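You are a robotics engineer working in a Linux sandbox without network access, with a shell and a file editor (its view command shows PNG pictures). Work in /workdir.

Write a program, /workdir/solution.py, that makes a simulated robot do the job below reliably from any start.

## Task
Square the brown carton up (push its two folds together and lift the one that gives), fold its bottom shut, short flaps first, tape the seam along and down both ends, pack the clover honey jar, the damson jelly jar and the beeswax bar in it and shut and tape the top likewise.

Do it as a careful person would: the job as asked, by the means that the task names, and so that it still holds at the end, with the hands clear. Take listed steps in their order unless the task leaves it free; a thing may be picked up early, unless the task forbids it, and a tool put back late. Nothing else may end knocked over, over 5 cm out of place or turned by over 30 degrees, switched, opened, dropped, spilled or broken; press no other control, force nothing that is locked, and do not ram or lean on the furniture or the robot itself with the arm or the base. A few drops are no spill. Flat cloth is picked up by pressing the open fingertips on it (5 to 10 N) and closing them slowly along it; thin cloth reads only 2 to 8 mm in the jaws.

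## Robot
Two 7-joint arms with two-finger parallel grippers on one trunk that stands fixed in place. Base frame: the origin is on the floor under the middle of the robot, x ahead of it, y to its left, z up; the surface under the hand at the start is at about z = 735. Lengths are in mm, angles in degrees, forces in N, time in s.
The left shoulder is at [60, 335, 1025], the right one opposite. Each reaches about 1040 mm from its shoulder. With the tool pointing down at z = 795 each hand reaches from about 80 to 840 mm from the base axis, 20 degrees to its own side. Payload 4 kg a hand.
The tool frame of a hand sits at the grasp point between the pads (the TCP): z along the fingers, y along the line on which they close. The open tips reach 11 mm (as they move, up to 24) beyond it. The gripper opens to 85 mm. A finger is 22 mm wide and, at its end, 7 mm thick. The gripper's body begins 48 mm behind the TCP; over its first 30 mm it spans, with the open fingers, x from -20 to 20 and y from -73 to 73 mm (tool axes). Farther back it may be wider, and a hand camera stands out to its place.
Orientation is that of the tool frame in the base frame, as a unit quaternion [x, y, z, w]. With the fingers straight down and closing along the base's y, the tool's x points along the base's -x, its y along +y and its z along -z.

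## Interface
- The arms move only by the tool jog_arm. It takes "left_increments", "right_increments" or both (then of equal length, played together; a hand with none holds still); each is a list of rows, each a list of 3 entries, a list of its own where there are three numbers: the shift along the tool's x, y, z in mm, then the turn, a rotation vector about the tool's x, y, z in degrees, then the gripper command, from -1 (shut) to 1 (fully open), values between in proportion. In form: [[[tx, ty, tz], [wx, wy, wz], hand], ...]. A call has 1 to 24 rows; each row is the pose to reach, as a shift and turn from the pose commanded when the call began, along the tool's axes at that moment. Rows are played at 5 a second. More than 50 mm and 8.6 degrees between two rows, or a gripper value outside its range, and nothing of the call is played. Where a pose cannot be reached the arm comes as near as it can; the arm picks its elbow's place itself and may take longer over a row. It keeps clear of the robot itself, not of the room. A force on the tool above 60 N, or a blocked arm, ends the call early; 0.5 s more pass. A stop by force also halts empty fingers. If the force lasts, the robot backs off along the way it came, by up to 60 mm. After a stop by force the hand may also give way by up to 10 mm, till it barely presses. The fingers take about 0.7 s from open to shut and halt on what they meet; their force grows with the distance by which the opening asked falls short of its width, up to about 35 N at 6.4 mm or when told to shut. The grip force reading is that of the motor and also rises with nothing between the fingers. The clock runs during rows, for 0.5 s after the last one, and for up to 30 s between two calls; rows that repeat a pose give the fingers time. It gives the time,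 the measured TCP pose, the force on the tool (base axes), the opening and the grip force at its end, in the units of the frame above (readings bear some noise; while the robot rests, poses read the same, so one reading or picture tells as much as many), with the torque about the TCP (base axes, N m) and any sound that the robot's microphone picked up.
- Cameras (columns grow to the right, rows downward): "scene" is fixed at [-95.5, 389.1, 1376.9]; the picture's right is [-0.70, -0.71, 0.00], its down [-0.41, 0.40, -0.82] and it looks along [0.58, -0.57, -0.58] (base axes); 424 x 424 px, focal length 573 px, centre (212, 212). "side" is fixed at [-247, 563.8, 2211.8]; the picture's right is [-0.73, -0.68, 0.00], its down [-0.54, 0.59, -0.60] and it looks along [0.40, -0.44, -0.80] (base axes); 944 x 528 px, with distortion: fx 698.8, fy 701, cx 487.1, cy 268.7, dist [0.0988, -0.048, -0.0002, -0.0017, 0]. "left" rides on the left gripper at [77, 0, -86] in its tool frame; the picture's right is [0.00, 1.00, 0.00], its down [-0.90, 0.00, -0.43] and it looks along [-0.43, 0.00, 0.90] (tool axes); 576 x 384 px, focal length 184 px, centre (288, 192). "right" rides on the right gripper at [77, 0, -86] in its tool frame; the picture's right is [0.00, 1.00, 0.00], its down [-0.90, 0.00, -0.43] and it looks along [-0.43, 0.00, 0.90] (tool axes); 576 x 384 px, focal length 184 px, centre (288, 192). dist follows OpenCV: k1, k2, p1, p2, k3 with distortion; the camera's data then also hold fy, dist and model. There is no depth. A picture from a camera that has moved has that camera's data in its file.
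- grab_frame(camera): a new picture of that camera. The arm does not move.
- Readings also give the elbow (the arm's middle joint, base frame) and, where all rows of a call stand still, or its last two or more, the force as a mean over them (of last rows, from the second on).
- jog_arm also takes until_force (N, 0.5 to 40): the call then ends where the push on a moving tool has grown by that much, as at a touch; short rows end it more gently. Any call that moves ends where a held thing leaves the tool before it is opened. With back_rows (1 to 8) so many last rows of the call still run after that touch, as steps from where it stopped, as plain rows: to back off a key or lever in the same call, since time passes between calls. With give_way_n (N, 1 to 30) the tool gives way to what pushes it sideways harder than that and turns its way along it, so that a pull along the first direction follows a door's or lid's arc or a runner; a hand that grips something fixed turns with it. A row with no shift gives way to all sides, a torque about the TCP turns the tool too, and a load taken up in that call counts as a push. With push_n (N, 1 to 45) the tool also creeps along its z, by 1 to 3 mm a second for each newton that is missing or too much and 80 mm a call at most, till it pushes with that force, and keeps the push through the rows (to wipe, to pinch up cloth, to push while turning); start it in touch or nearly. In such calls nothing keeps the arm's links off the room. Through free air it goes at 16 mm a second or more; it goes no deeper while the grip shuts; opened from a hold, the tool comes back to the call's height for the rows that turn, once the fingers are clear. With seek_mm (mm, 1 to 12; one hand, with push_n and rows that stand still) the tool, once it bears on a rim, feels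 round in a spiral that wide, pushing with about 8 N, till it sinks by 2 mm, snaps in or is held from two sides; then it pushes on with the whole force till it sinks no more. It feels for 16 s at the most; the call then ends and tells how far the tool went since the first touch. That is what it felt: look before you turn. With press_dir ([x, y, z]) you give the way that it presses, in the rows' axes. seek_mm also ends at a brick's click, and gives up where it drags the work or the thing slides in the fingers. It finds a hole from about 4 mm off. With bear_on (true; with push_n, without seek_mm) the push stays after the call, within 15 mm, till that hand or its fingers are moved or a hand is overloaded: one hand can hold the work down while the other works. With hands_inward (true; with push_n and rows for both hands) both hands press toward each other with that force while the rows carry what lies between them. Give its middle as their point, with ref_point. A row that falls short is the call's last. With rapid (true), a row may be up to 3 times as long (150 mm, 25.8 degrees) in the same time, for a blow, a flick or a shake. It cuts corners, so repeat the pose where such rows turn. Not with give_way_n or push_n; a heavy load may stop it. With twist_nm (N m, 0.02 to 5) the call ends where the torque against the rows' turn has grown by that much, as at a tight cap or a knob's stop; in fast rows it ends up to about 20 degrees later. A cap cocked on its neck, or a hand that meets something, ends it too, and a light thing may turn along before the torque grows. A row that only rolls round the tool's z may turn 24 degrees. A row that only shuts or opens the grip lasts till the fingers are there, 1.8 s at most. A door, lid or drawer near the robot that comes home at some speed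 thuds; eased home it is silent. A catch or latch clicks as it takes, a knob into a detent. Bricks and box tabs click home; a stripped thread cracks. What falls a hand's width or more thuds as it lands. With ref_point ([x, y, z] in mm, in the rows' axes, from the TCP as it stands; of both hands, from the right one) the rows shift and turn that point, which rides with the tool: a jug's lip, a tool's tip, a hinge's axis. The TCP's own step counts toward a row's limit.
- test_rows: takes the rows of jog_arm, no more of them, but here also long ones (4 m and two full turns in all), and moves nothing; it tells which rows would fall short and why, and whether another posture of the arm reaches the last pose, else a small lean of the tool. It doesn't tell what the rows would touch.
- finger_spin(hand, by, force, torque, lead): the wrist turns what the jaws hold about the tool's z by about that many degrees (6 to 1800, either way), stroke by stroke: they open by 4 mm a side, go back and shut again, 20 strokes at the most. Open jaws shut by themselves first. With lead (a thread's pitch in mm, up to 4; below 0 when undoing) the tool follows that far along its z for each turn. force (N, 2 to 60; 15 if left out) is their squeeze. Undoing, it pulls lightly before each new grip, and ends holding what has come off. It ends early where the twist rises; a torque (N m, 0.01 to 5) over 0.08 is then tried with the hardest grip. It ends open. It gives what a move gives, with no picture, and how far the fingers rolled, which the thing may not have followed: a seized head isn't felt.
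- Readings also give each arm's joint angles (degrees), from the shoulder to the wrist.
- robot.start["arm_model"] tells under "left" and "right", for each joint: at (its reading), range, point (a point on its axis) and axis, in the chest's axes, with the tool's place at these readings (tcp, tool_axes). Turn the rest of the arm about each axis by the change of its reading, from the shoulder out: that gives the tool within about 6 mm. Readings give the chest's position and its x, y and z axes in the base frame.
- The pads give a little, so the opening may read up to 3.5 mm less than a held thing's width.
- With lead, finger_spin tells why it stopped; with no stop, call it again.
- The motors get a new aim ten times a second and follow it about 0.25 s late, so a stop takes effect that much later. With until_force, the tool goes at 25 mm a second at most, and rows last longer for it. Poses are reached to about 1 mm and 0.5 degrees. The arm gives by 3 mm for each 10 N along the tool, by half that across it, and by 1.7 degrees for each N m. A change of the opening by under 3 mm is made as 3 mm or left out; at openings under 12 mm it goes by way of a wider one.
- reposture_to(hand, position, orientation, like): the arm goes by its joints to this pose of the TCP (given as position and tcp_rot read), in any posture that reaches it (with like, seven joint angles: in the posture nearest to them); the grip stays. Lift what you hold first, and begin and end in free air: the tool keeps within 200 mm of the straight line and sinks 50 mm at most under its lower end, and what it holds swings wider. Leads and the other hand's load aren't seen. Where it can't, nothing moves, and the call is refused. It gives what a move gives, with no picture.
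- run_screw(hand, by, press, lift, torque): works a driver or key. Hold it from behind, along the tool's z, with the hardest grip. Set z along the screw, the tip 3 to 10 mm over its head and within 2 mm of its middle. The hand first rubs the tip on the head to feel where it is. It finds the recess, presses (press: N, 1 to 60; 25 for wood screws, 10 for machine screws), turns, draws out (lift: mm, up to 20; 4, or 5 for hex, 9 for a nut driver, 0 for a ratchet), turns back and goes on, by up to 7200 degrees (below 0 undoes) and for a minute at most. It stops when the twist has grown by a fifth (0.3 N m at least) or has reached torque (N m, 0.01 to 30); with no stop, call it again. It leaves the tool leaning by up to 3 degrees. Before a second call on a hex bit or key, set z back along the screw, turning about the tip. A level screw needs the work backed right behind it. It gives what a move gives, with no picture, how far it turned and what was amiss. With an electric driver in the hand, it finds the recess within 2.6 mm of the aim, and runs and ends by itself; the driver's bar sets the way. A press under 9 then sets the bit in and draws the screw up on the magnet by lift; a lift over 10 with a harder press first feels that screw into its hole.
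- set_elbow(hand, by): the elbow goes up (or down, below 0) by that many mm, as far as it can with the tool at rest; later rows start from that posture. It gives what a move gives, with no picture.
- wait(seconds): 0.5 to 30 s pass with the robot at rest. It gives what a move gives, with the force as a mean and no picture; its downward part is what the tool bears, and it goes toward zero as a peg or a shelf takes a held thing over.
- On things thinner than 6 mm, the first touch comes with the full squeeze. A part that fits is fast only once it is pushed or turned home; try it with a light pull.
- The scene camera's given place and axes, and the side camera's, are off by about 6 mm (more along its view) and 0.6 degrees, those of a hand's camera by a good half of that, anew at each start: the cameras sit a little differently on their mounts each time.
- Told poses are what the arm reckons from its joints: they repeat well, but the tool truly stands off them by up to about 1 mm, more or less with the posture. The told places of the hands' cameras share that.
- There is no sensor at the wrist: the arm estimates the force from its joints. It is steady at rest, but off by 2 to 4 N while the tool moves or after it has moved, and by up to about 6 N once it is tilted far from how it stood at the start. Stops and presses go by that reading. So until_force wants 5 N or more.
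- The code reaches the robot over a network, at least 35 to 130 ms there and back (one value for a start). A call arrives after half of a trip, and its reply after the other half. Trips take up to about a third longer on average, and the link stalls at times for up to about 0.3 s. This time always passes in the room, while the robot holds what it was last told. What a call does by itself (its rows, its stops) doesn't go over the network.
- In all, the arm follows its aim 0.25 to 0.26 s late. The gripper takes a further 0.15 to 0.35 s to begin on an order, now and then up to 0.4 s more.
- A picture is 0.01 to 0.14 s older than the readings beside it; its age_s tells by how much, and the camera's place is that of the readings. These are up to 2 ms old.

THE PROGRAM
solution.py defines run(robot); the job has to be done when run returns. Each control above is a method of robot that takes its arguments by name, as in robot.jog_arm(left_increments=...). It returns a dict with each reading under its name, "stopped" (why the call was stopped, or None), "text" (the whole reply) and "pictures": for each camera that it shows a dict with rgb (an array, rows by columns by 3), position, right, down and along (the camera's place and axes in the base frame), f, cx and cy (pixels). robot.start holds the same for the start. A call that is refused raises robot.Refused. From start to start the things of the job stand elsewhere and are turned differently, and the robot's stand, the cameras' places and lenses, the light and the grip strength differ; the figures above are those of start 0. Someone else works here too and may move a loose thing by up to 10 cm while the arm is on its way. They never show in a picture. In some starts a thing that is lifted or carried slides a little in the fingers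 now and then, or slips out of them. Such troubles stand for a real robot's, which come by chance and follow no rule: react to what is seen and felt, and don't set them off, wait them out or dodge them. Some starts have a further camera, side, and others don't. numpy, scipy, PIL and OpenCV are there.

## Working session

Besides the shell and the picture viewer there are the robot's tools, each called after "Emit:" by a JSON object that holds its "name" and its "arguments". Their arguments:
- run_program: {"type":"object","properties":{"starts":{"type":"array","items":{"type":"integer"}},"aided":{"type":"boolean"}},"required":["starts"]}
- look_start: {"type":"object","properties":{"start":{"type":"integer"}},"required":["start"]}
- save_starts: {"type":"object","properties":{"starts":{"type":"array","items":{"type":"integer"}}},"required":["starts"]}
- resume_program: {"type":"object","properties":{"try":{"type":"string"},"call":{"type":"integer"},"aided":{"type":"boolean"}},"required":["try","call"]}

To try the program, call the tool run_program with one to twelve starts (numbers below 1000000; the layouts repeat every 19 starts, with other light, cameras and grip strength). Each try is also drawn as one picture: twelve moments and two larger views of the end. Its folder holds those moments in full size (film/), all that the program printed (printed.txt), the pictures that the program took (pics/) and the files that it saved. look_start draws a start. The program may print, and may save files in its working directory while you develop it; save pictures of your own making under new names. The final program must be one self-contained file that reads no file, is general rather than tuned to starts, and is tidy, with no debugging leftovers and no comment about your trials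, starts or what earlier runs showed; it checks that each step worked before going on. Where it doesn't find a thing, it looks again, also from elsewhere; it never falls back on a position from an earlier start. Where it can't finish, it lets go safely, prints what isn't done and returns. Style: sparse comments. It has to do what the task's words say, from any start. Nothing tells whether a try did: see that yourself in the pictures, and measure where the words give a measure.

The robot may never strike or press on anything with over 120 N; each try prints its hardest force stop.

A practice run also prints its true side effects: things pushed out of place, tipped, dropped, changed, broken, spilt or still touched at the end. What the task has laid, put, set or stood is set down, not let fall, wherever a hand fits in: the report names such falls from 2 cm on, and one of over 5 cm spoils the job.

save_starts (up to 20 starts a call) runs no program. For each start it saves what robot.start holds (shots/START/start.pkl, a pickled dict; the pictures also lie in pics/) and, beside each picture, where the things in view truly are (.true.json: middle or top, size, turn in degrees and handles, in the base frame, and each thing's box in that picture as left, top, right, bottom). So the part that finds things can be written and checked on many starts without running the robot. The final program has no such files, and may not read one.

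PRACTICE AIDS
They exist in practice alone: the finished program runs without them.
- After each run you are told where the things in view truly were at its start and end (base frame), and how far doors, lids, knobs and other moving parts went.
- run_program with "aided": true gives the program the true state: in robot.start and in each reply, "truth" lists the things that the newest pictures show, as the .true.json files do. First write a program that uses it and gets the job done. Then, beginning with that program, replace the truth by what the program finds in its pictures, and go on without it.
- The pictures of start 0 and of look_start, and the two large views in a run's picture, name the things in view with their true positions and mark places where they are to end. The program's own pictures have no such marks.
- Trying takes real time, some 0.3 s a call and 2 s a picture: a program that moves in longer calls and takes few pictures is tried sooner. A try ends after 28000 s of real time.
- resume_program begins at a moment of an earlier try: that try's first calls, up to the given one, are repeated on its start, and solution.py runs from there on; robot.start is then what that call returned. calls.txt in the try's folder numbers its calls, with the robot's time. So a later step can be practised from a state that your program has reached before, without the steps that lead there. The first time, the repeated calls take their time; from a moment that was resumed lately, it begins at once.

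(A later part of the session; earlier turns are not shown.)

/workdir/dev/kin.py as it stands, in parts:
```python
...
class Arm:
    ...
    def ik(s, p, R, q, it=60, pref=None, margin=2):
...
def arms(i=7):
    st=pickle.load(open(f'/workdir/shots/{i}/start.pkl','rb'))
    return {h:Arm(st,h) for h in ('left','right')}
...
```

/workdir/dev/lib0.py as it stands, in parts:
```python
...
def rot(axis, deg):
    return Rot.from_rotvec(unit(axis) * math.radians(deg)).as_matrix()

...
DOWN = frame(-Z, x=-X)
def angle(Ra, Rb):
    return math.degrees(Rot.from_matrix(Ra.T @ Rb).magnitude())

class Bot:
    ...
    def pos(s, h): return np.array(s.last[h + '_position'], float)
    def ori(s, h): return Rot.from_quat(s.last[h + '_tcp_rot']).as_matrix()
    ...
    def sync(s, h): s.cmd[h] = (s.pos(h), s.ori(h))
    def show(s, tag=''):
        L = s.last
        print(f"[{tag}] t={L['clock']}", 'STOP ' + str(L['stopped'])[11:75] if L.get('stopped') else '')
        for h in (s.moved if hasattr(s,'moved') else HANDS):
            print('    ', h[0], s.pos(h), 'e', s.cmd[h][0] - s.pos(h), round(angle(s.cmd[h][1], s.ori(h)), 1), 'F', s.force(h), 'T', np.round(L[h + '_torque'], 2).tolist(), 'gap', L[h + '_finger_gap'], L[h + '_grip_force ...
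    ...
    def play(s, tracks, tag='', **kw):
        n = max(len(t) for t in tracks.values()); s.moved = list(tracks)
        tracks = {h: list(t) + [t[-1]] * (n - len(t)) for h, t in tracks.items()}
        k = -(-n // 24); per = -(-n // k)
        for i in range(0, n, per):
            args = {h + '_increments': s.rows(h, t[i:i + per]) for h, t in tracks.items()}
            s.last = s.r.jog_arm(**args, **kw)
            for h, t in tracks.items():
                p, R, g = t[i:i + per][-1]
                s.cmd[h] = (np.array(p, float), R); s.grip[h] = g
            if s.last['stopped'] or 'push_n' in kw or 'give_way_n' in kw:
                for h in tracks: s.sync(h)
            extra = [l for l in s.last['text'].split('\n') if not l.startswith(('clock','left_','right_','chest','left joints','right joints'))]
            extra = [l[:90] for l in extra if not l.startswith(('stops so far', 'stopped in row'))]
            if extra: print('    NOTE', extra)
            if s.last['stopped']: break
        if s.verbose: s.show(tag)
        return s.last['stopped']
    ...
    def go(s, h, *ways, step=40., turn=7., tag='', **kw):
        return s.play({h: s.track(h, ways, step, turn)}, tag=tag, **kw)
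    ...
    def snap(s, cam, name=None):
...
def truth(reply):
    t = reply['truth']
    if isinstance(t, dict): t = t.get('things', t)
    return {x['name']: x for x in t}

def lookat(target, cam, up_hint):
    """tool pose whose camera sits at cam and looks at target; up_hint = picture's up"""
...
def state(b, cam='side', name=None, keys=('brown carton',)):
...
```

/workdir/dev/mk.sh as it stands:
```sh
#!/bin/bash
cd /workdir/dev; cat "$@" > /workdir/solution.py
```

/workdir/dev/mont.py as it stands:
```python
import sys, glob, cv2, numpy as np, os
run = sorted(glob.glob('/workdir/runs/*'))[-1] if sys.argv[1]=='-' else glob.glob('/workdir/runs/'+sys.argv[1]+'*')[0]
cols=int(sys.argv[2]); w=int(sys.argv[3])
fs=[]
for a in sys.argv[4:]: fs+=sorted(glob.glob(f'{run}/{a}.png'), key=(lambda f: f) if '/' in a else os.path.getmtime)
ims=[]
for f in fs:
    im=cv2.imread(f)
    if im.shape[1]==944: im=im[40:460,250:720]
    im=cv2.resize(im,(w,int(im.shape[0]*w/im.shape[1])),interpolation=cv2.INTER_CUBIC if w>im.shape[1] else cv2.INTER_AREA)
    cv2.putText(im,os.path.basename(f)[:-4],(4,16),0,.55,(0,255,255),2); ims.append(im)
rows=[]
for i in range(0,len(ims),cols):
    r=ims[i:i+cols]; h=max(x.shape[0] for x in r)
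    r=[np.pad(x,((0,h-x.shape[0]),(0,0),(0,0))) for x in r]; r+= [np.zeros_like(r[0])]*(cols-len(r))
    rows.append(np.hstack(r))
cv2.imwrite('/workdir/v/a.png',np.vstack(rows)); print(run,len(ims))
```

```bash
cd /workdir/dev; python3 mont.py - 2 900 top top2 front under topr sc
```

```text
/workdir/runs/007_start7 6
```

View /workdir/v/a.png

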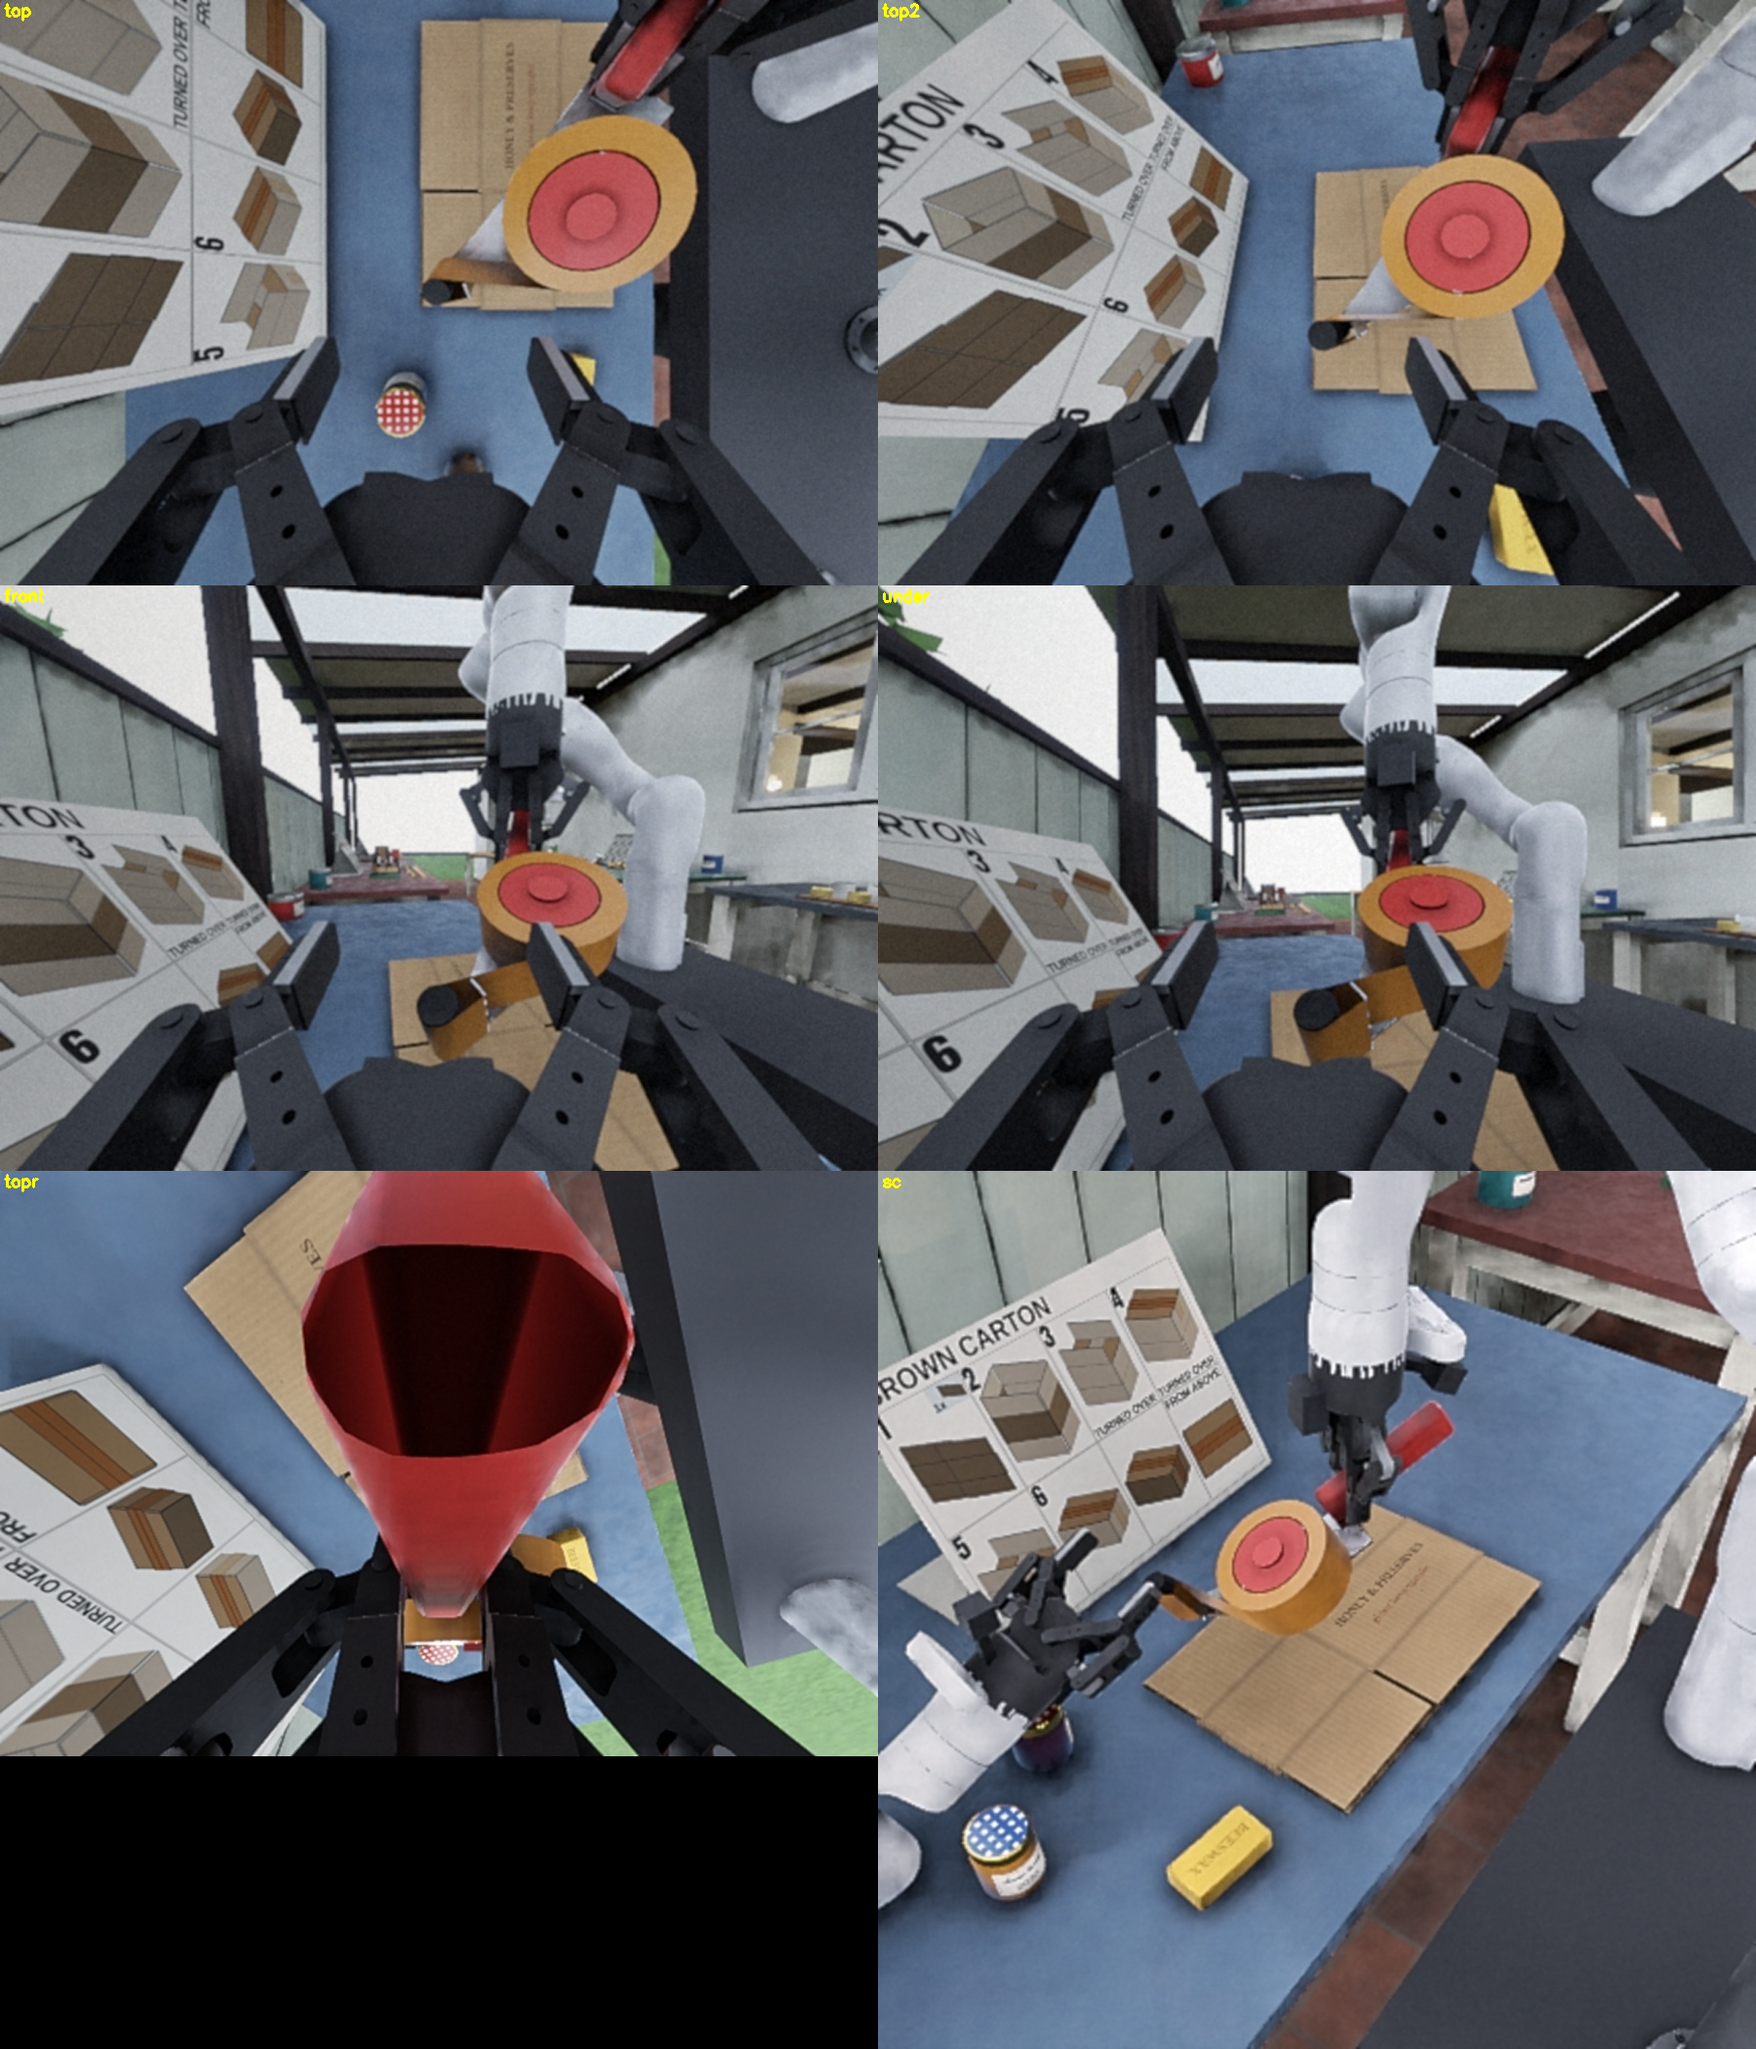

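```bash
cd /workdir/dev; cat >> lib0.py <<'EOF'

ROLLER = np.array([141., -50., 0.])
def gunR(t, n, phi):
    """gun axes for travel t, direction to the surface n, at angle phi in the gun's plane"""
    c, s_ = math.cos(math.radians(phi)), math.sin(math.radians(phi))
    return np.column_stack([n * c + t * s_, n * s_ - t * c, np.cross(t, n)])
EOF
cat > t2.py <<'EOF'
from kin import *; from lib0 import *
A=arms()
Rt=rot(Z,5)@DOWN; pt=np.array([406.9,-532.3,954.5]); Rg=rot(Z,5)@rot(Y,31); pg=np.array([450,-511,932.])
RGT=Rg.T@Rt; pGT=Rg.T@(pt-pg); print(pGT)
for az in range(0,360,30):
  t=rot(Z,az)@X
  for phi in (-60,-30,0,40):
    out=[]
    for s in (-80,80):
        r=np.array([412,-270,760.])+t*s
        R=gunR(t,-Z,phi); p=r+R@(pGT-ROLLER)
        q,e=A['right'].ik(p,R@RGT,A['right'].q0,pref=A['right'].q0)
        out.append(str(q.round().astype(int)) if e<2 else '-')
    if '-' not in out: print(az,phi,*out)
EOF
python3 t2.py; cat ../runs/007*/calls.txt | head -8
```

```text
[-50.  -17.5  -3.8]
0 40 [ 47  66 -58 129  37  97  94] [ 24  65 -57 120  60 113 117]
60 -60 [ -80 -100  -88  107  -31   54   -9] [ 43  71 -33  71  82 115 -86]
90 -60 [-62 -94 -99 135 -61  15  24] [ -60 -100  -88  106  -35   45   -4]
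120 40 [-82  66 -53 103 -29  42  79] [-88  72 -65 133 -31  11  84]
150 0 [-77  57 -70 115 -13  30  96] [-89  56 -82 143 -15  11  94]
150 40 [-57  76 -57  68  -9  71  64] [-66  65 -51 106 -22  51  81]
180 0 [-58  64 -67  91  -3  60  98] [-77  55 -69 119  -9  52 109]
180 40 [-27  89 -72  28  10 106  61] [-47  72 -53  81  -7  80  75]
210 -60 [-85  94 -79 112  20  63 156] [-108   89  -74  116   19   80  167]
210 -30 [-64  73 -77 100   8  67 129] [-87  69 -76 114   8  74 139]
210 0 [-38  71 -69  71   5  87 102] [-59  61 -67  97   2  82 113]
240 -60 [-62  93 -80  85  18  96 166] [-77  92 -79  81  22 114 173]
240 -30 [-45  76 -77  80  12  95 138] [-63  74 -74  85  15 106 148]
240 0 [-20  74 -70  58  12 108 111] [-40  67 -66  77  12 107 122]
330 40 [ 35  69 -56  96  32 113 103] [ 21  65 -47  94  47 115 125]
1 2.8 s jog_arm
2 4.7 s jog_arm
3 5.7 s jog_arm
4 8.3 s jog_arm
5 8.6 s grab_frame
6 12.0 s jog_arm
7 12.1 s grab_frame
8 15.8 s jog_arm
```

```bash
cd /workdir/dev; cat > e5.py <<'EOF'
def gunpose(T):
    g=T['red tape gun']; return np.array(g['centre']), rot(Z,g['yaw'])@rot(Y,g['tilt'])
def run(robot):
    b = Bot(robot); b.grip['right']=-1
    T=truth(robot.start); pg,Rg=gunpose(T)
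    RGT=Rg.T@b.ori('right'); pGT=Rg.T@(b.pos('right')-pg); print(pGT)
    t=rot(Z,200)@X
    def W(r,phi):
        R=gunR(t,-Z,phi); return (np.asarray(r)+R@(pGT-ROLLER), R@RGT)
    r0=np.array([490,-230,760.])
    b.go('right',(np.array([420,-300,1050.]),), W(r0+Z*60,-10), step=25,turn=5, tag='over')
    b.go('left',([400,-60,850],DOWN,-1),([400,-70,775],))
    b.go('left',([400,-70,755],),until_force=6,step=3)
    b.go('left',(b.pos('left')-Z*4,),step=1)
    def st(n):
        T=state(b,'scene',n,keys=['red tape gun','brown carton']); print([k for k in T if 'carton' not in k])
    st('a0')
    b.go('right',W(r0+Z*15,-10),step=10)
    b.go('right',W(r0-Z*20,-10),step=3,until_force=5,tag='touch')
    p=b.pos('right'); st('a1')
    b.go('right',(p-Z*3,),step=1,tag='press')
    for k in range(3):
        b.go('right',(b.cmd['right'][0]+t*35,),step=5,tag='roll'); st(f'b{k}')
    for k in range(2):
        b.go('right',(b.cmd['right'][0]+Z*30,),step=5,tag='up'); st(f'c{k}')
    print(b.last['text'])
EOF
./mk.sh lib0.py e5.py
```

```text
(no output)
```

Emit:
{"name": "resume_program", "arguments": {"try": "007_start7", "call": 7, "aided": true}}

```text
start 7: the program ran to its end; ended at 42 s after 20 calls; force stops 0; side effects: porch carton left is still touched; porch tape gun is still touched; picture: runs/008_start7/film.png
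truly, at the start (base frame, mm): brown carton middle [412.0, -151.0, 737.0], turned -90.0 degrees; clover honey jar middle [482.0, 173.0, 768.0], turned -95.0 degrees; brown carton inside top [367.0, -151.0, 813.0], turned -90.0 degrees; damson jelly jar middle [558.0, 68.0, 768.0], turned 1.0 degrees; beeswax bar middle [346.0, 61.0, 747.0], turned 84.0 degrees; brown carton back top flap middle [500.0, -302.0, 746.0], turned to 0.0 degrees (shut 90.0, open 0.0); brown carton back wall middle [411.0, -301.0, 746.0], turned to 178.0 degrees (shut 90.0, open 0.0); brown carton back bottom flap middle [322.0, -300.0, 746.0], turned to 0.0 degrees (shut 90.0, open 0.0); brown carton front top flap middle [501.0, -152.0, 737.0], turned to 0.0 degrees (shut 90.0, open 0.0); brown carton left top flap middle [497.0, -117.0, 743.0], turned to 0.0 degrees (shut 90.0, open 0.0); brown carton left wall middle [412.0, -116.0, 743.0], turned to 2.0 degrees (shut 90.0, open 0.0); red tape gun middle [444.0, -513.0, 764.0], turned 5.0 degrees; brown carton front bottom flap middle [323.0, -150.0, 737.0], turned to 0.0 degrees (shut 90.0, open 0.0); brown carton left bottom flap middle [327.0, -115.0, 743.0], turned to 0.0 degrees (shut 90.0, open 0.0); carton leaflet middle [759.0, -200.0, 868.0], turned -90.0 degrees
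truly, at the end (base frame, mm): brown carton middle [412.0, -151.0, 737.0], turned -91.0 degrees; clover honey jar middle [482.0, 173.0, 768.0], turned -95.0 degrees; brown carton inside top [368.0, -151.0, 813.0], turned -91.0 degrees; damson jelly jar middle [558.0, 68.0, 768.0], turned 1.0 degrees; beeswax bar middle [346.0, 61.0, 747.0], turned 84.0 degrees; brown carton left wall middle [412.0, -116.0, 743.0], turned to 2.0 degrees (shut 90.0, open 0.0); red tape gun middle [415.0, -257.0, 965.0], turned 20.0 degrees; brown carton left bottom flap middle [328.0, -116.0, 743.0], turned to 0.0 degrees (shut 90.0, open 0.0); brown carton left top flap middle [497.0, -117.0, 743.0], turned to 0.0 degrees (shut 90.0, open 0.0); brown carton front bottom flap middle [323.0, -151.0, 737.0], turned to 0.0 degrees (shut 90.0, open 0.0); brown carton front top flap middle [501.0, -152.0, 737.0], turned to 0.0 degrees (shut 90.0, open 0.0); brown carton back wall middle [411.0, -301.0, 746.0], turned to 178.0 degrees (shut 90.0, open 0.0); brown carton back bottom flap middle [322.0, -300.0, 746.0], turned to 0.0 degrees (shut 90.0, open 0.0); brown carton back top flap middle [500.0, -302.0, 746.0], turned to 0.5 degrees (shut 90.0, open 0.0); carton leaflet middle [759.0, -200.0, 868.0], turned -90.0 degrees
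truly, parts that move: brown carton back top flap turns from 90 (shut) to 0 (open) degrees: 0 at the start, 0 to 0.5 on the way, 0.5 at the end; brown carton back wall turns from 90 (shut) to 0 (open) degrees: 178 at the start, 178 to 178 on the way, 178 at the end; brown carton back bottom flap turns from 90 (shut) to 0 (open) degrees: 0 at the start, 0 to 0 on the way, 0 at the end; brown carton front top flap turns from 90 (shut) to 0 (open) degrees: 0 at the start, 0 to 0 on the way, 0 at the end; brown carton left top flap turns from 90 (shut) to 0 (open) degrees: 0 at the start, 0 to 0 on the way, 0 at the end; brown carton left wall turns from 90 (shut) to 0 (open) degrees: 2 at the start, 2 to 2 on the way, 2 at the end; brown carton front bottom flap turns from 90 (shut) to 0 (open) degrees: 0 at the start, 0 to 0 on the way, 0 at the end; brown carton left bottom flap turns from 90 (shut) to 0 (open) degrees: 0 at the start, 0 to 0 on the way, 0 at the end
482.0, -233.0, 908.0] yaw 21.0 tilt 90 | carton [412.0, -151.0, 737.0] yaw -90.0 tilt 0
['clover honey jar', 'damson jelly jar', 'beeswax bar', 'red tape gun']
[roll] t=35.6 
     r [ 423.6 -250.4  954. ] e [-1.4  0.2 -3.3] 0.5 F [0.5 0.5 2.1] T [0.32, 0.6, 0.12] gap 21.8 25.8 q [-62, 68, -77, 100, 6, 67, 107]
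  STATE b1 lw=2.0 lbf=0.0 ltf=0.0 fbf=0.0 ftf=0.0 bw=178.0 btf=0.5 bbf=0.0 | gun [449.0, -245.0, 908.0] yaw 21.0 tilt 90 | carton [412.0, -151.0, 737.0] yaw -91.0 tilt 0
['clover honey jar', 'damson jelly jar', 'beeswax bar', 'red tape gun']
[roll] t=38.0 
     r [ 390.7 -262.4  954. ] e [-1.4  0.2 -3.3] 0.5 F [-1.1 -0.7  4.8] T [0.07, 0.36, -0.04] gap 21.8 25.5 q [-66, 67, -78, 105, 6, 66, 108]
  STATE b2 lw=2.0 lbf=0.0 ltf=0.0 fbf=0.0 ftf=0.0 bw=178.0 bbf=0.0 btf=0.5 | gun [416.0, -257.0, 908.0] yaw 21.0 tilt 90 | carton [412.0, -151.0, 737.0] yaw -91.0 tilt 0
['clover honey jar', 'damson jelly jar', 'beeswax bar', 'red tape gun']
[up] t=39.9 
     r [ 389.6 -262.7  981.2] e [-0.3  0.5 -0.5] 0.2 F [ 0.1  0.  -4.9] T [-0.07, 0.84, 0.1] gap 21.8 25.6 q [-67, 64, -80, 104, 4, 69, 107]
  STATE c0 lw=2.0 lbf=0.0 ltf=0.0 fbf=0.0 ftf=0.0 bw=178.0 bbf=0.0 btf=0.5 | gun [415.0, -257.0, 935.0] yaw 20.0 tilt 90 | carton [412.0, -151.0, 737.0] yaw -91.0 tilt 0
['clover honey jar', 'damson jelly jar', 'beeswax bar', 'red tape gun']
[up] t=41.9 
     r [ 389.7 -262.5 1011.2] e [-0.4  0.3 -0.5] 0.2 F [-1.3  1.6 -4.5] T [-0.16, 0.62, 0.1] gap 21.8 25.5 q [-68, 62, -82, 102, 2, 71, 105]
  STATE c1 lw=2.0 lbf=0.0 ltf=0.0 fbf=0.0 ftf=0.0 bw=178.0 bbf=0.0 btf=0.5 | gun [415.0, -257.0, 965.0] yaw 20.0 tilt 90 | carton [412.0, -151.0, 737.0] yaw -91.0 tilt 0
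['clover honey jar', 'damson jelly jar', 'beeswax bar', 'red tape gun']
clock: 41.9
left_position: [399.7, -70.6, 766.6]
left_tcp_rot: [0.001, 1.0, -0.001, 0.0]
left_force: [-0.7, 1.5, 4.1]
left_torque: [-0.16, -0.05, 0.11]
left_finger_gap: 0.0
left_grip_force: 15.4
left_joint angles: [33.6, 51.7, -27.6, 88.7, 29.8, 47.0, 107.3]
left_elbow: [337.1, 154.0, 1287.9]
right_position: [389.7, -262.5, 1011.2]
right_tcp_rot: [0.458, 0.738, 0.34, -0.36]
right_force: [-1.3, 1.6, -4.5]
right_torque: [-0.16, 0.62, 0.1]
right_finger_gap: 21.8
right_grip_force: 25.5
right_joint angles: [-67.5, 61.8, -82.3, 101.8, 1.7, 71.4, 105.1]
right_elbow: [190.0, -673.9, 1228.9]
right joints allow a turn about the tool's z of: [340.0, -140.0]
chest position: [0.0, -0.0, 1024.6]
chest axes: [[1.0, 0.0, 0.0], [0.0, 1.0, 0.0], [0.0, 0.0, 1.0]]
```

```bash
cd /workdir/dev; grep -v "^\['" ../runs/008*/printed.txt | head -26 | cut -c1-150; python3 mont.py - 3 600 a1 b0 b1 b2 c0 c1
```

```text
[-49.2 -17.8  -4. ]
[over] t=20.0 
     r [ 488.8 -227.2 1011.9] e [-1.4  0.5  1. ] 0.5 F [-1.8 -1.5 -5.5] T [0.28, 0.49, -0.02] gap 21.8 25.9 q [-52, 65, -78, 85, 3, 74, 102]
[] t=22.8 
     l [399.2 -71.3 774.6] e [0.8 1.3 0.4] 0.1 F [-2.4  1.5  2.7] T [-0.17, -0.39, 0.1] gap 0.0 14.9 q [34, 51, -28, 88, 29, 48, 108]
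[] t=24.6 STOP row 6 (left hand): the force on the tool changed by as much as w
     l [399.6 -70.5 766.5] e [0. 0. 0.] 0.0 F [-1.1  1.1  4.4] T [-0.12, -0.13, 0.09] gap 0.0 15.3 q [34, 52, -28, 89, 30, 47, 107]
[] t=26.0 
     l [399.7 -70.5 766.3] e [-0.1  0.  -3.8] 0.0 F [-2.6  3.1 11.1] T [-0.08, -0.09, 0.08] gap 0.0 16.0 q [34, 52, -28, 89, 30, 47, 107]
  STATE a0 lw=2.0 lbf=0.0 ltf=0.0 fbf=0.0 ftf=0.0 bw=178.0 bbf=0.0 btf=0.0 | gun [514.0, -221.0, 966.0] yaw 21.0 tilt 90 | carton [412.0, -151.0, 737.
[] t=27.7 
     r [ 487.8 -226.6  967.3] e [-0.4 -0.1  0.6] 0.6 F [-0.8 -0.3 -4.8] T [0.09, 0.68, 0.28] gap 21.8 26.0 q [-52, 68, -76, 88, 6, 70, 105]
[touch] t=29.7 STOP row 7 (right hand): the force on the tool changed by as much as 
     r [ 488.  -226.3  953.7] e [0. 0. 0.] 0.0 F [-0.2  0.8 -3.4] T [-0.09, 0.58, 0.26] gap 21.8 26.0 q [-52, 69, -75, 88, 6, 69, 105]
  STATE a1 lw=2.0 lbf=0.0 ltf=0.0 fbf=0.0 ftf=0.0 btf=0.5 bw=178.0 bbf=0.0 | gun [513.0, -221.0, 907.0] yaw 21.0 tilt 90 | carton [412.0, -151.0, 737.
[press] t=31.1 
     r [ 488.5 -226.8  954. ] e [-0.5  0.5 -3.3] 0.2 F [-1.5  0.7  2.9] T [-0.17, 0.62, 0.17] gap 21.8 25.9 q [-52, 70, -75, 88, 6, 70, 106]
[roll] t=33.3 
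     r [ 456.5 -238.4  954.1] e [-1.4  0.1 -3.4] 0.6 F [ 1.3 -0.3  4.8] T [-0.01, 0.54, 0.17] gap 21.8 26.1 q [-57, 68, -76, 94, 6, 68, 107]
  STATE b0 lw=2.0 lbf=0.0 ltf=0.0 fbf=0.0 ftf=0.0 bw=178.0 btf=0.5 bbf=0.0 | gun [482.0, -233.0, 908.0] yaw 21.0 tilt 90 | carton [412.0, -151.0, 737.
[roll] t=35.6 
     r [ 423.6 -250.4  954. ] e [-1.4  0.2 -3.3] 0.5 F [0.5 0.5 2.1] T [0.32, 0.6, 0.12] gap 21.8 25.8 q [-62, 68, -77, 100, 6, 67, 107]
  STATE b1 lw=2.0 lbf=0.0 ltf=0.0 fbf=0.0 ftf=0.0 bw=178.0 btf=0.5 bbf=0.0 | gun [449.0, -245.0, 908.0] yaw 21.0 tilt 90 | carton [412.0, -151.0, 737.
[roll] t=38.0 
     r [ 390.7 -262.4  954. ] e [-1.4  0.2 -3.3] 0.5 F [-1.1 -0.7  4.8] T [0.07, 0.36, -0.04] gap 21.8 25.5 q [-66, 67, -78, 105, 6, 66, 108]
  STATE b2 lw=2.0 lbf=0.0 ltf=0.0 fbf=0.0 ftf=0.0 bw=178.0 bbf=0.0 btf=0.5 | gun [416.0, -257.0, 908.0] yaw 21.0 tilt 90 | carton [412.0, -151.0, 737.
/workdir/runs/008_start7 6
```

View /workdir/v/a.png

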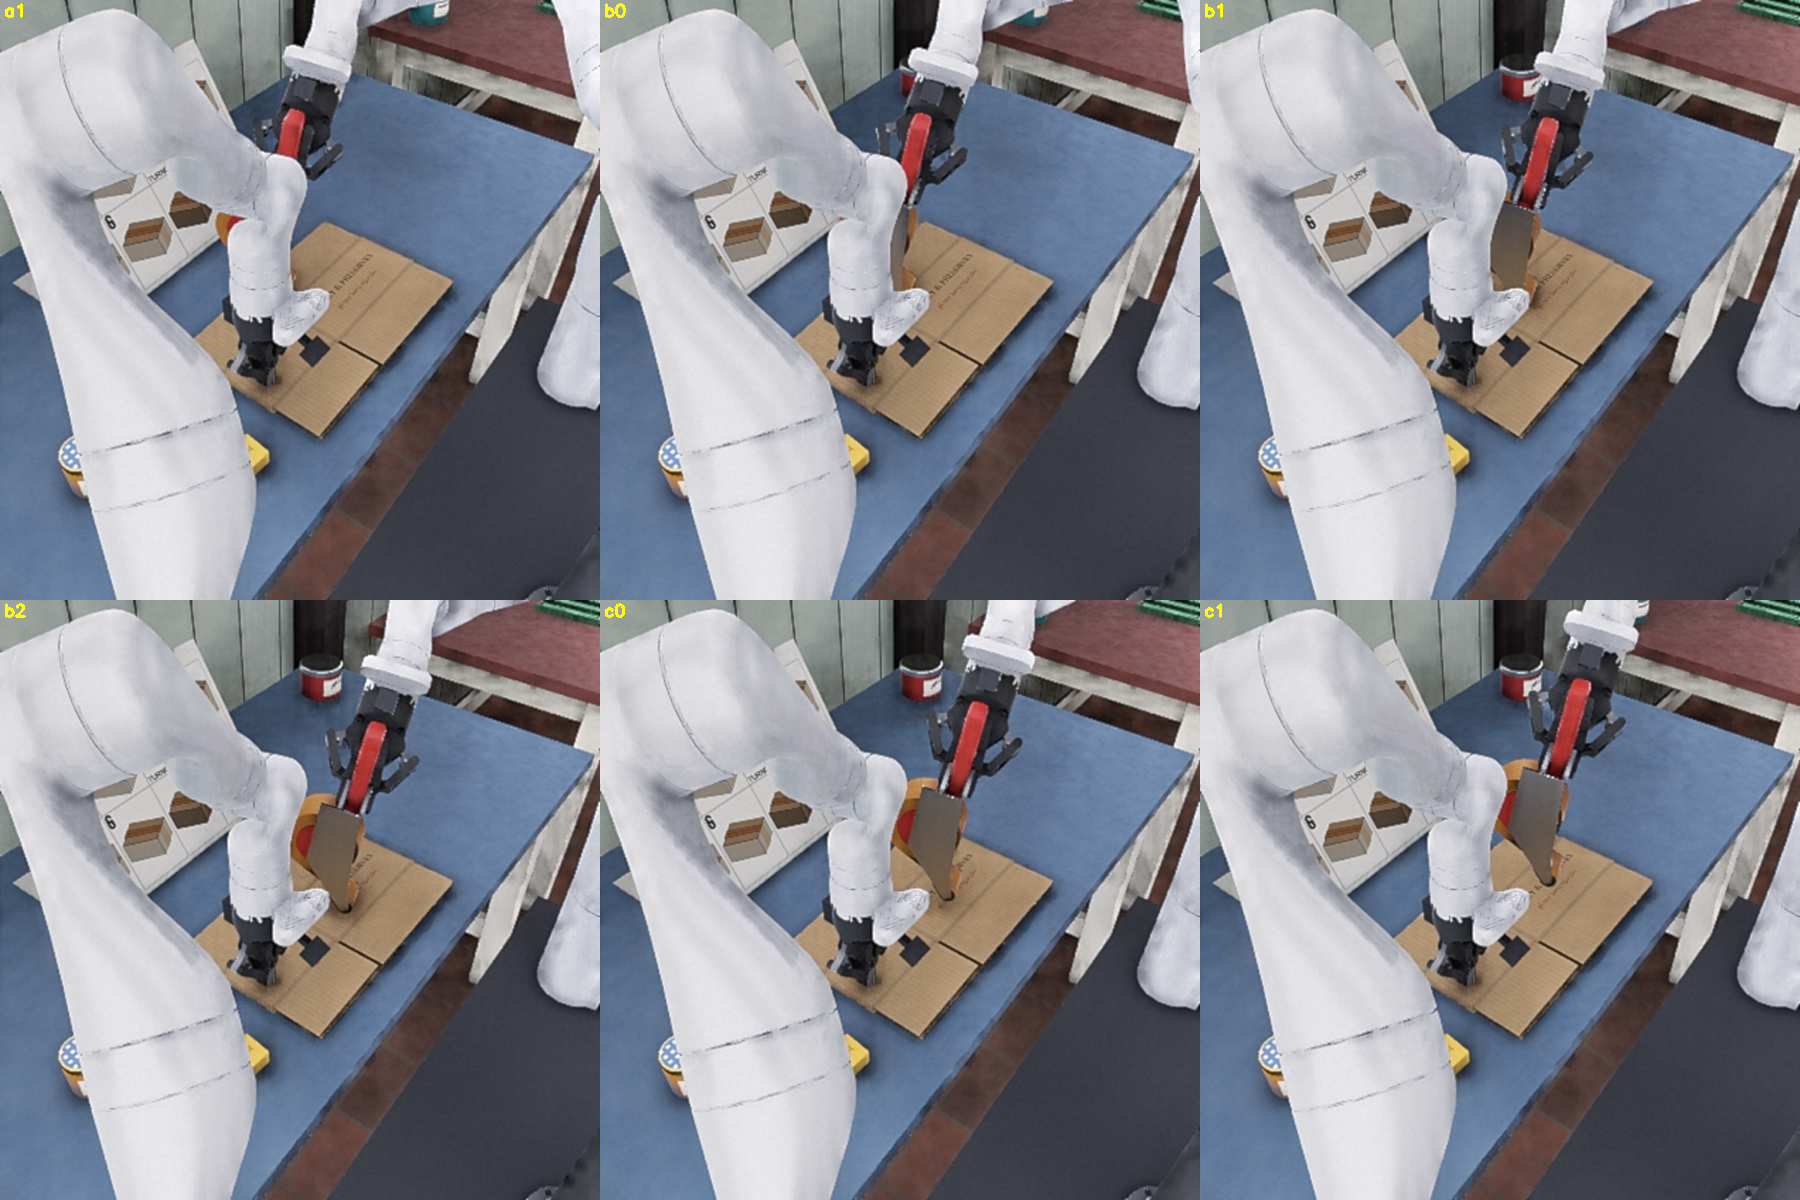

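```bash
cd /workdir/dev; cat > e6.py <<'EOF'
def gunpose(T):
    g=T['red tape gun']; return np.array(g['centre']), rot(Z,g['yaw'])@rot(Y,g['tilt'])
def run(robot):
    b = Bot(robot); b.grip['right']=-1
    T=truth(robot.start); pg,Rg=gunpose(T)
    RGT=Rg.T@b.ori('right'); pGT=Rg.T@(b.pos('right')-pg); print(pGT)
    t=-X
    def W(r,phi):
        R=gunR(t,-Z,phi); return (np.asarray(r)+R@(pGT-ROLLER), R@RGT)
    r0=np.array([455,-116,760.])
    b.go('right',(np.array([420,-250,1050.]),), W(r0+Z*60,0), step=25,turn=5, tag='over')
    b.go('left',lookat([410,-116,760],np.array([410,50,880.]),-Y+Z), tag='cam')
    for i,(phi,d,pr) in enumerate([(0,1,6),(25,1,5),(-30,1,8),(0,-1,5)]):
        r=r0 if d>0 else r0+t*80
        b.go('right',W(r+Z*12,phi),step=20)
        b.go('right',W(r-Z*20,phi),step=3,until_force=5,tag='touch')
        b.go('right',(b.pos('right')-Z*pr,),step=1,tag='press')
        b.snap('left',f'p{i}')
        b.go('right',(b.cmd['right'][0]+t*d*80,),step=5,tag='roll')
        b.go('right',(b.cmd['right'][0]+Z*30,),step=5,tag='up')
        state(b,'left',f'u{i}')
EOF
./mk.sh lib0.py e6.py
```

```text
(no output)
```

Emit:
{"name": "resume_program", "arguments": {"try": "007_start7", "call": 7, "aided": true}}

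```text
start 7: the program ran to its end; ended at 70 s after 31 calls; force stops 0; side effects: porch tape gun is still touched; picture: runs/009_start7/film.png
truly, at the start (base frame, mm): brown carton middle [412.0, -151.0, 737.0], turned -90.0 degrees; clover honey jar middle [482.0, 173.0, 768.0], turned -95.0 degrees; brown carton inside top [367.0, -151.0, 813.0], turned -90.0 degrees; damson jelly jar middle [558.0, 68.0, 768.0], turned 1.0 degrees; beeswax bar middle [346.0, 61.0, 747.0], turned 84.0 degrees; brown carton back top flap middle [500.0, -302.0, 746.0], turned to 0.0 degrees (shut 90.0, open 0.0); brown carton back wall middle [411.0, -301.0, 746.0], turned to 178.0 degrees (shut 90.0, open 0.0); brown carton back bottom flap middle [322.0, -300.0, 746.0], turned to 0.0 degrees (shut 90.0, open 0.0); brown carton front top flap middle [501.0, -152.0, 737.0], turned to 0.0 degrees (shut 90.0, open 0.0); brown carton left top flap middle [497.0, -117.0, 743.0], turned to 0.0 degrees (shut 90.0, open 0.0); brown carton left wall middle [412.0, -116.0, 743.0], turned to 2.0 degrees (shut 90.0, open 0.0); red tape gun middle [444.0, -513.0, 764.0], turned 5.0 degrees; brown carton front bottom flap middle [323.0, -150.0, 737.0], turned to 0.0 degrees (shut 90.0, open 0.0); brown carton left bottom flap middle [327.0, -115.0, 743.0], turned to 0.0 degrees (shut 90.0, open 0.0); carton leaflet middle [759.0, -200.0, 868.0], turned -90.0 degrees
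truly, at the end (base frame, mm): brown carton middle [412.0, -151.0, 737.0], turned -90.0 degrees; clover honey jar middle [482.0, 173.0, 768.0], turned -95.0 degrees; brown carton inside top [367.0, -151.0, 813.0], turned -90.0 degrees; damson jelly jar middle [558.0, 68.0, 768.0], turned 1.0 degrees; beeswax bar middle [346.0, 61.0, 747.0], turned 84.0 degrees; red tape gun middle [559.0, -118.0, 924.0], turned -102.0 degrees; brown carton left wall middle [412.0, -116.0, 743.0], turned to 2.0 degrees (shut 90.0, open 0.0); brown carton left bottom flap middle [327.0, -115.0, 743.0], turned to 0.0 degrees (shut 90.0, open 0.0); brown carton left top flap middle [497.0, -117.0, 743.0], turned to 0.4 degrees (shut 90.0, open 0.0); brown carton front bottom flap middle [323.0, -151.0, 737.0], turned to 0.0 degrees (shut 90.0, open 0.0); brown carton front top flap middle [501.0, -152.0, 737.0], turned to -0.0 degrees (shut 90.0, open 0.0); carton leaflet middle [759.0, -200.0, 868.0], turned -90.0 degrees; brown carton back wall middle [411.0, -301.0, 746.0], turned to 178.0 degrees (shut 90.0, open 0.0); brown carton back bottom flap middle [322.0, -300.0, 746.0], turned to 0.0 degrees (shut 90.0, open 0.0); brown carton back top flap middle [500.0, -302.0, 746.0], turned to 0.0 degrees (shut 90.0, open 0.0)
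truly, parts that move: brown carton back top flap turns from 90 (shut) to 0 (open) degrees: 0 at the start, 0 to 0 on the way, 0 at the end; brown carton back wall turns from 90 (shut) to 0 (open) degrees: 178 at the start, 178 to 178 on the way, 178 at the end; brown carton back bottom flap turns from 90 (shut) to 0 (open) degrees: 0 at the start, 0 to 0 on the way, 0 at the end; brown carton front top flap turns from 90 (shut) to 0 (open) degrees: 0 at the start, 0 to 0 on the way, -0 at the end; brown carton left top flap turns from 90 (shut) to 0 (open) degrees: 0 at the start, 0 to 0.4 on the way, 0.4 at the end; brown carton left wall turns from 90 (shut) to 0 (open) degrees: 2 at the start, 2 to 2 on the way, 2 at the end; brown carton front bottom flap turns from 90 (shut) to 0 (open) degrees: 0 at the start, 0 to 0 on the way, 0 at the end; brown carton left bottom flap turns from 90 (shut) to 0 (open) degrees: 0 at the start, 0 to 0 on the way, 0 at the end
ap 21.8 26.1 q [-31, 70, -59, 76, -8, 65, 74]
[roll] t=46.2 
     r [ 484.3 -111.9  912. ] e [ 0.1 -0.3 -1.9] 1.0 F [0.8 1.  2.7] T [0.1, 1.28, 0.1] gap 22.6 25.7 q [-38, 66, -61, 94, -10, 54, 77]
[up] t=48.0 
     r [ 484.2 -111.7  939.8] e [ 0.2 -0.5  0.3] 0.4 F [ 0.6  0.3 -5.8] T [0.06, 0.58, 0.21] gap 21.8 25.9 q [-39, 64, -63, 94, -11, 55, 76]
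  STATE u1 lw=2.0 lbf=0.0 ltf=0.0 fbf=0.0 ftf=0.0 btf=0.0 bw=178.0 bbf=0.0 | carton [412.0, -151.0, 737.0] yaw -90.0 tilt 0
[] t=50.4 
     r [ 386.9 -112.7  951.5] e [0.9 0.7 1.3] 0.2 F [ 0.  -0.4 -5.8] T [0.17, 0.76, 0.27] gap 21.8 25.9 q [-59, 62, -80, 140, 6, -1, 105]
[touch] t=52.4 STOP row 7 (right hand): the force on the tool changed by as much as 
     r [ 388.1 -111.3  938.3] e [0. 0. 0.] 0.0 F [ 1.2  0.  -3.9] T [0.13, 0.89, 0.32] gap 21.8 24.9 q [-58, 64, -78, 140, 8, -4, 106]
[press] t=54.6 
     r [ 387.7 -111.7  934.6] e [ 0.4  0.4 -4.3] 1.6 F [ 0.5 -0.4  9.3] T [0.06, 0.02, 0.43] gap 21.8 25.6 q [-58, 64, -76, 142, 10, -6, 107]
    NOTE ['right hand out of reach, approached as far as the arm can: row 6 (row 6: joint 4 at its en']
[roll] t=56.5 
     r [ 365.  -112.2  934.4] e [-56.9   0.9  -4.1] 1.6 F [2.  1.3 6.8] T [-0.06, -0.13, 0.37] gap 21.8 26.1 q [-58, 62, -75, 146, 23, -10, 94]
[up] t=58.3 
     r [ 363.9 -112.2  960.3] e [-55.8   0.9   0. ] 0.4 F [ 0.9 -0.1 -5.7] T [0.1, 0.87, 0.26] gap 21.8 25.9 q [-61, 60, -82, 144, 20, -3, 89]
  STATE u2 lw=2.0 lbf=0.0 ltf=0.3 fbf=0.0 ftf=0.0 bw=178.0 bbf=0.0 btf=0.0 | carton [412.0, -151.0, 737.0] yaw -90.0 tilt 0
[] t=60.2 
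     r [ 462.4 -112.6  961.9] e [-55.2   0.6   0.3] 0.1 F [-0.2 -1.2 -6.1] T [0.3, 0.61, 0.27] gap 21.8 25.6 q [-50, 64, -80, 111, 8, 35, 77]
[touch] t=62.2 STOP row 7 (right hand): the force on the tool changed by as much as 
     r [ 462.3 -112.   948.1] e [0. 0. 0.] 0.0 F [ 1.9  0.  -3.6] T [0.03, 0.71, 0.57] gap 21.8 25.7 q [-50, 66, -78, 111, 9, 34, 77]
[press] t=63.8 
     r [ 463.5 -112.8  947.8] e [-1.2  0.8 -4.7] 0.4 F [-0.2 -0.2  6.9] T [0.2, 0.74, 0.1] gap 21.8 25.7 q [-50, 66, -78, 111, 9, 34, 77]
[roll] t=67.7 
     r [ 541.7 -111.7  946.5] e [ 0.6 -0.3 -3.4] 1.0 F [-2.1  0.1  3.9] T [0.07, 1.05, 0.02] gap 21.8 25.4 q [-42, 69, -76, 95, 9, 44, 78]
[up] t=69.5 
     r [ 542.3 -112.4  973. ] e [0.  0.4 0.1] 0.3 F [-1.2  0.8 -6. ] T [0.16, 0.34, -0.11] gap 21.8 25.2 q [-43, 66, -77, 94, 8, 45, 77]
  STATE u3 lw=2.0 lbf=0.0 ltf=0.4 fbf=0.0 ftf=-0.0 bw=178.0 bbf=0.0 btf=0.0 | carton [412.0, -151.0, 737.0] yaw -90.0 tilt 0
```

```bash
cd /workdir/dev; python3 mont.py - 3 600 p0 u0 p1 u1 p2 u3
```

```text
/workdir/runs/009_start7 6
```

View /workdir/v/a.png

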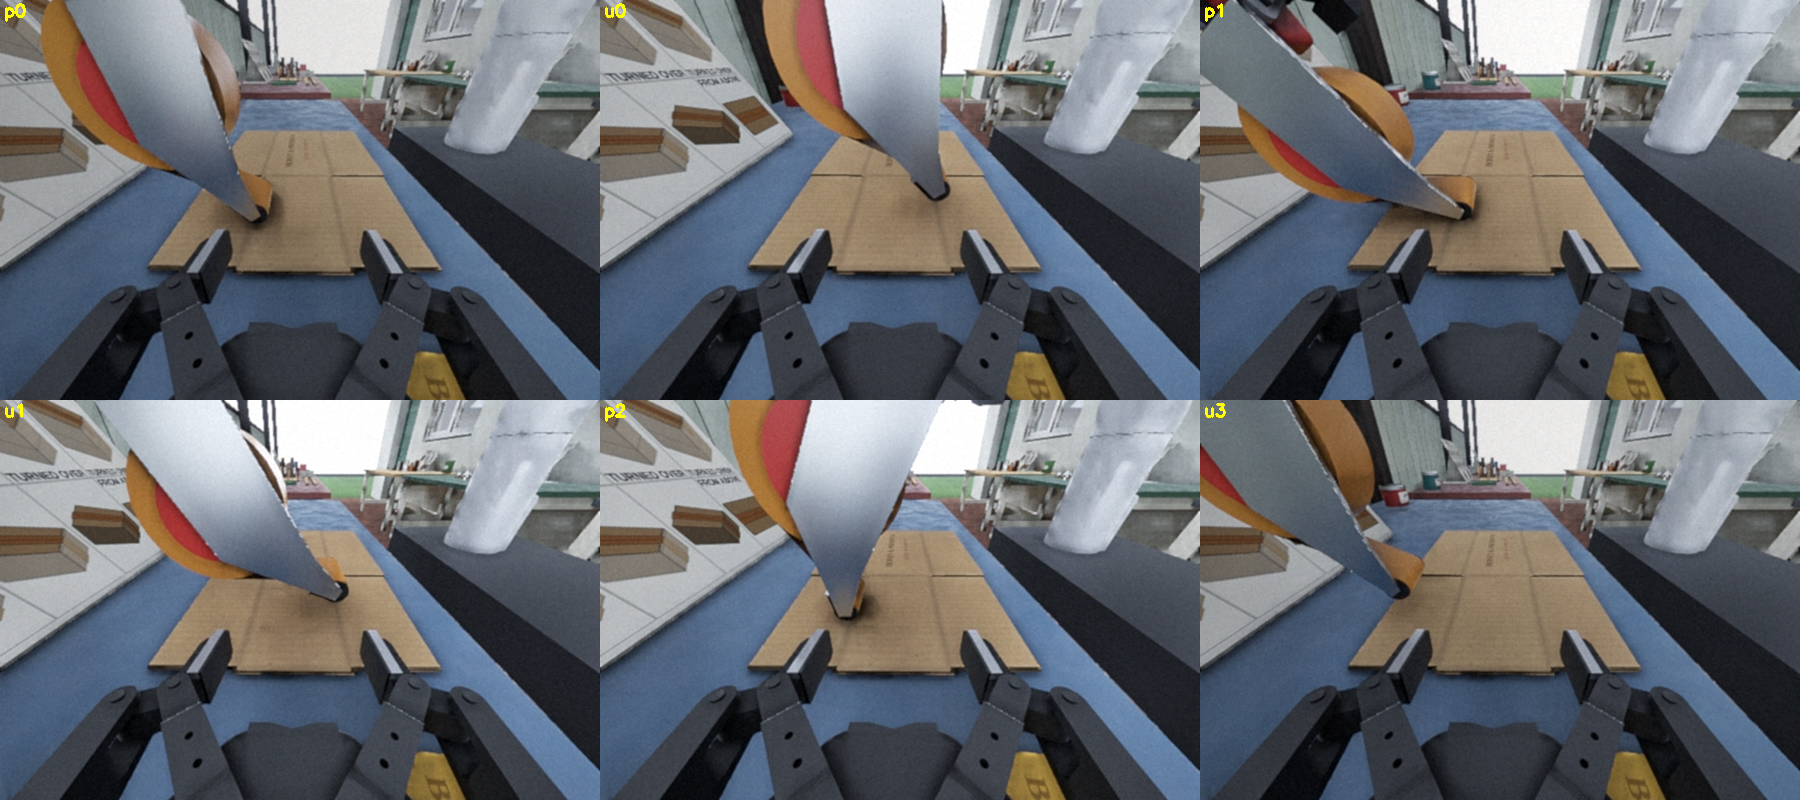

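```bash
cd /workdir/dev; python3 - <<'EOF'
s=open('lib0.py').read()
s=s.replace("""            if extra: print('    NOTE', extra)""","""            if extra: print('    NOTE', extra)
            for h in tracks:
                if h + ' hand out of reach' in s.last['text'] and np.linalg.norm(s.cmd[h][0]-s.pos(h))+3*angle(s.cmd[h][1],s.ori(h))>10: s.sync(h)""")
open('lib0.py','w').write(s)
EOF
cat ../runs/006*/calls.txt | tail -14; cat > e7.py <<'EOF'
def run(robot):
    b = Bot(robot); b.verbose=False
    b.go('left',(b.pos('left')+[0,40,30],),([410,-20,980],DOWN),([410,-130,950],DOWN))
    b.go('left',([410,-130,900],),until_force=5,step=3)
    b.go('left',(b.pos('left')-Z*2,),step=1); b.show()
    b.go('right',(b.pos('right')+[0,-100,80],))
    T=state(b,'scene')
    def arc(th0,th1):
        p0=b.cmd['left'][0]; f=lambda t:np.array([0,-150*math.cos(math.radians(t)),150*math.sin(math.radians(t))])
        b.go('left',*[(p0+f(t)-f(th0),) for t in np.linspace(th0,th1,12)[1:]],step=10)
        b.show(f'arc{th1}')
    th=T['brown carton left wall']['now']
    for mx in (120,140,160):
        arc(th,mx); T=state(b,'scene',f'mx{mx}')
        arc(mx,90); state(b,'scene')
        b.go('left',(b.cmd['left'][0]+Z*20,),step=3)
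        T=state(b,'scene',f'rel{mx}')
        th=T['brown carton left wall']['now']; c=np.array(T['brown carton back wall']['centre'])
        b.go('left',(c+[0,20,45],)); b.go('left',(c+[0,20,10],),step=3,until_force=5)
        T=state(b,'scene'); th=T['brown carton left wall']['now']
        b.go('left',(b.pos('left')-Z*2,),step=1)
EOF
./mk.sh lib0.py e7.py
```

```text
25 26.6 s jog_arm
26 26.7 s grab_frame
27 28.9 s jog_arm
28 29.0 s grab_frame
29 31.6 s jog_arm
30 31.7 s grab_frame
31 34.0 s jog_arm
32 34.1 s grab_frame
33 36.3 s jog_arm
34 36.4 s grab_frame
35 39.8 s jog_arm
36 40.0 s grab_frame
37 45.6 s wait
38 45.7 s grab_frame
```

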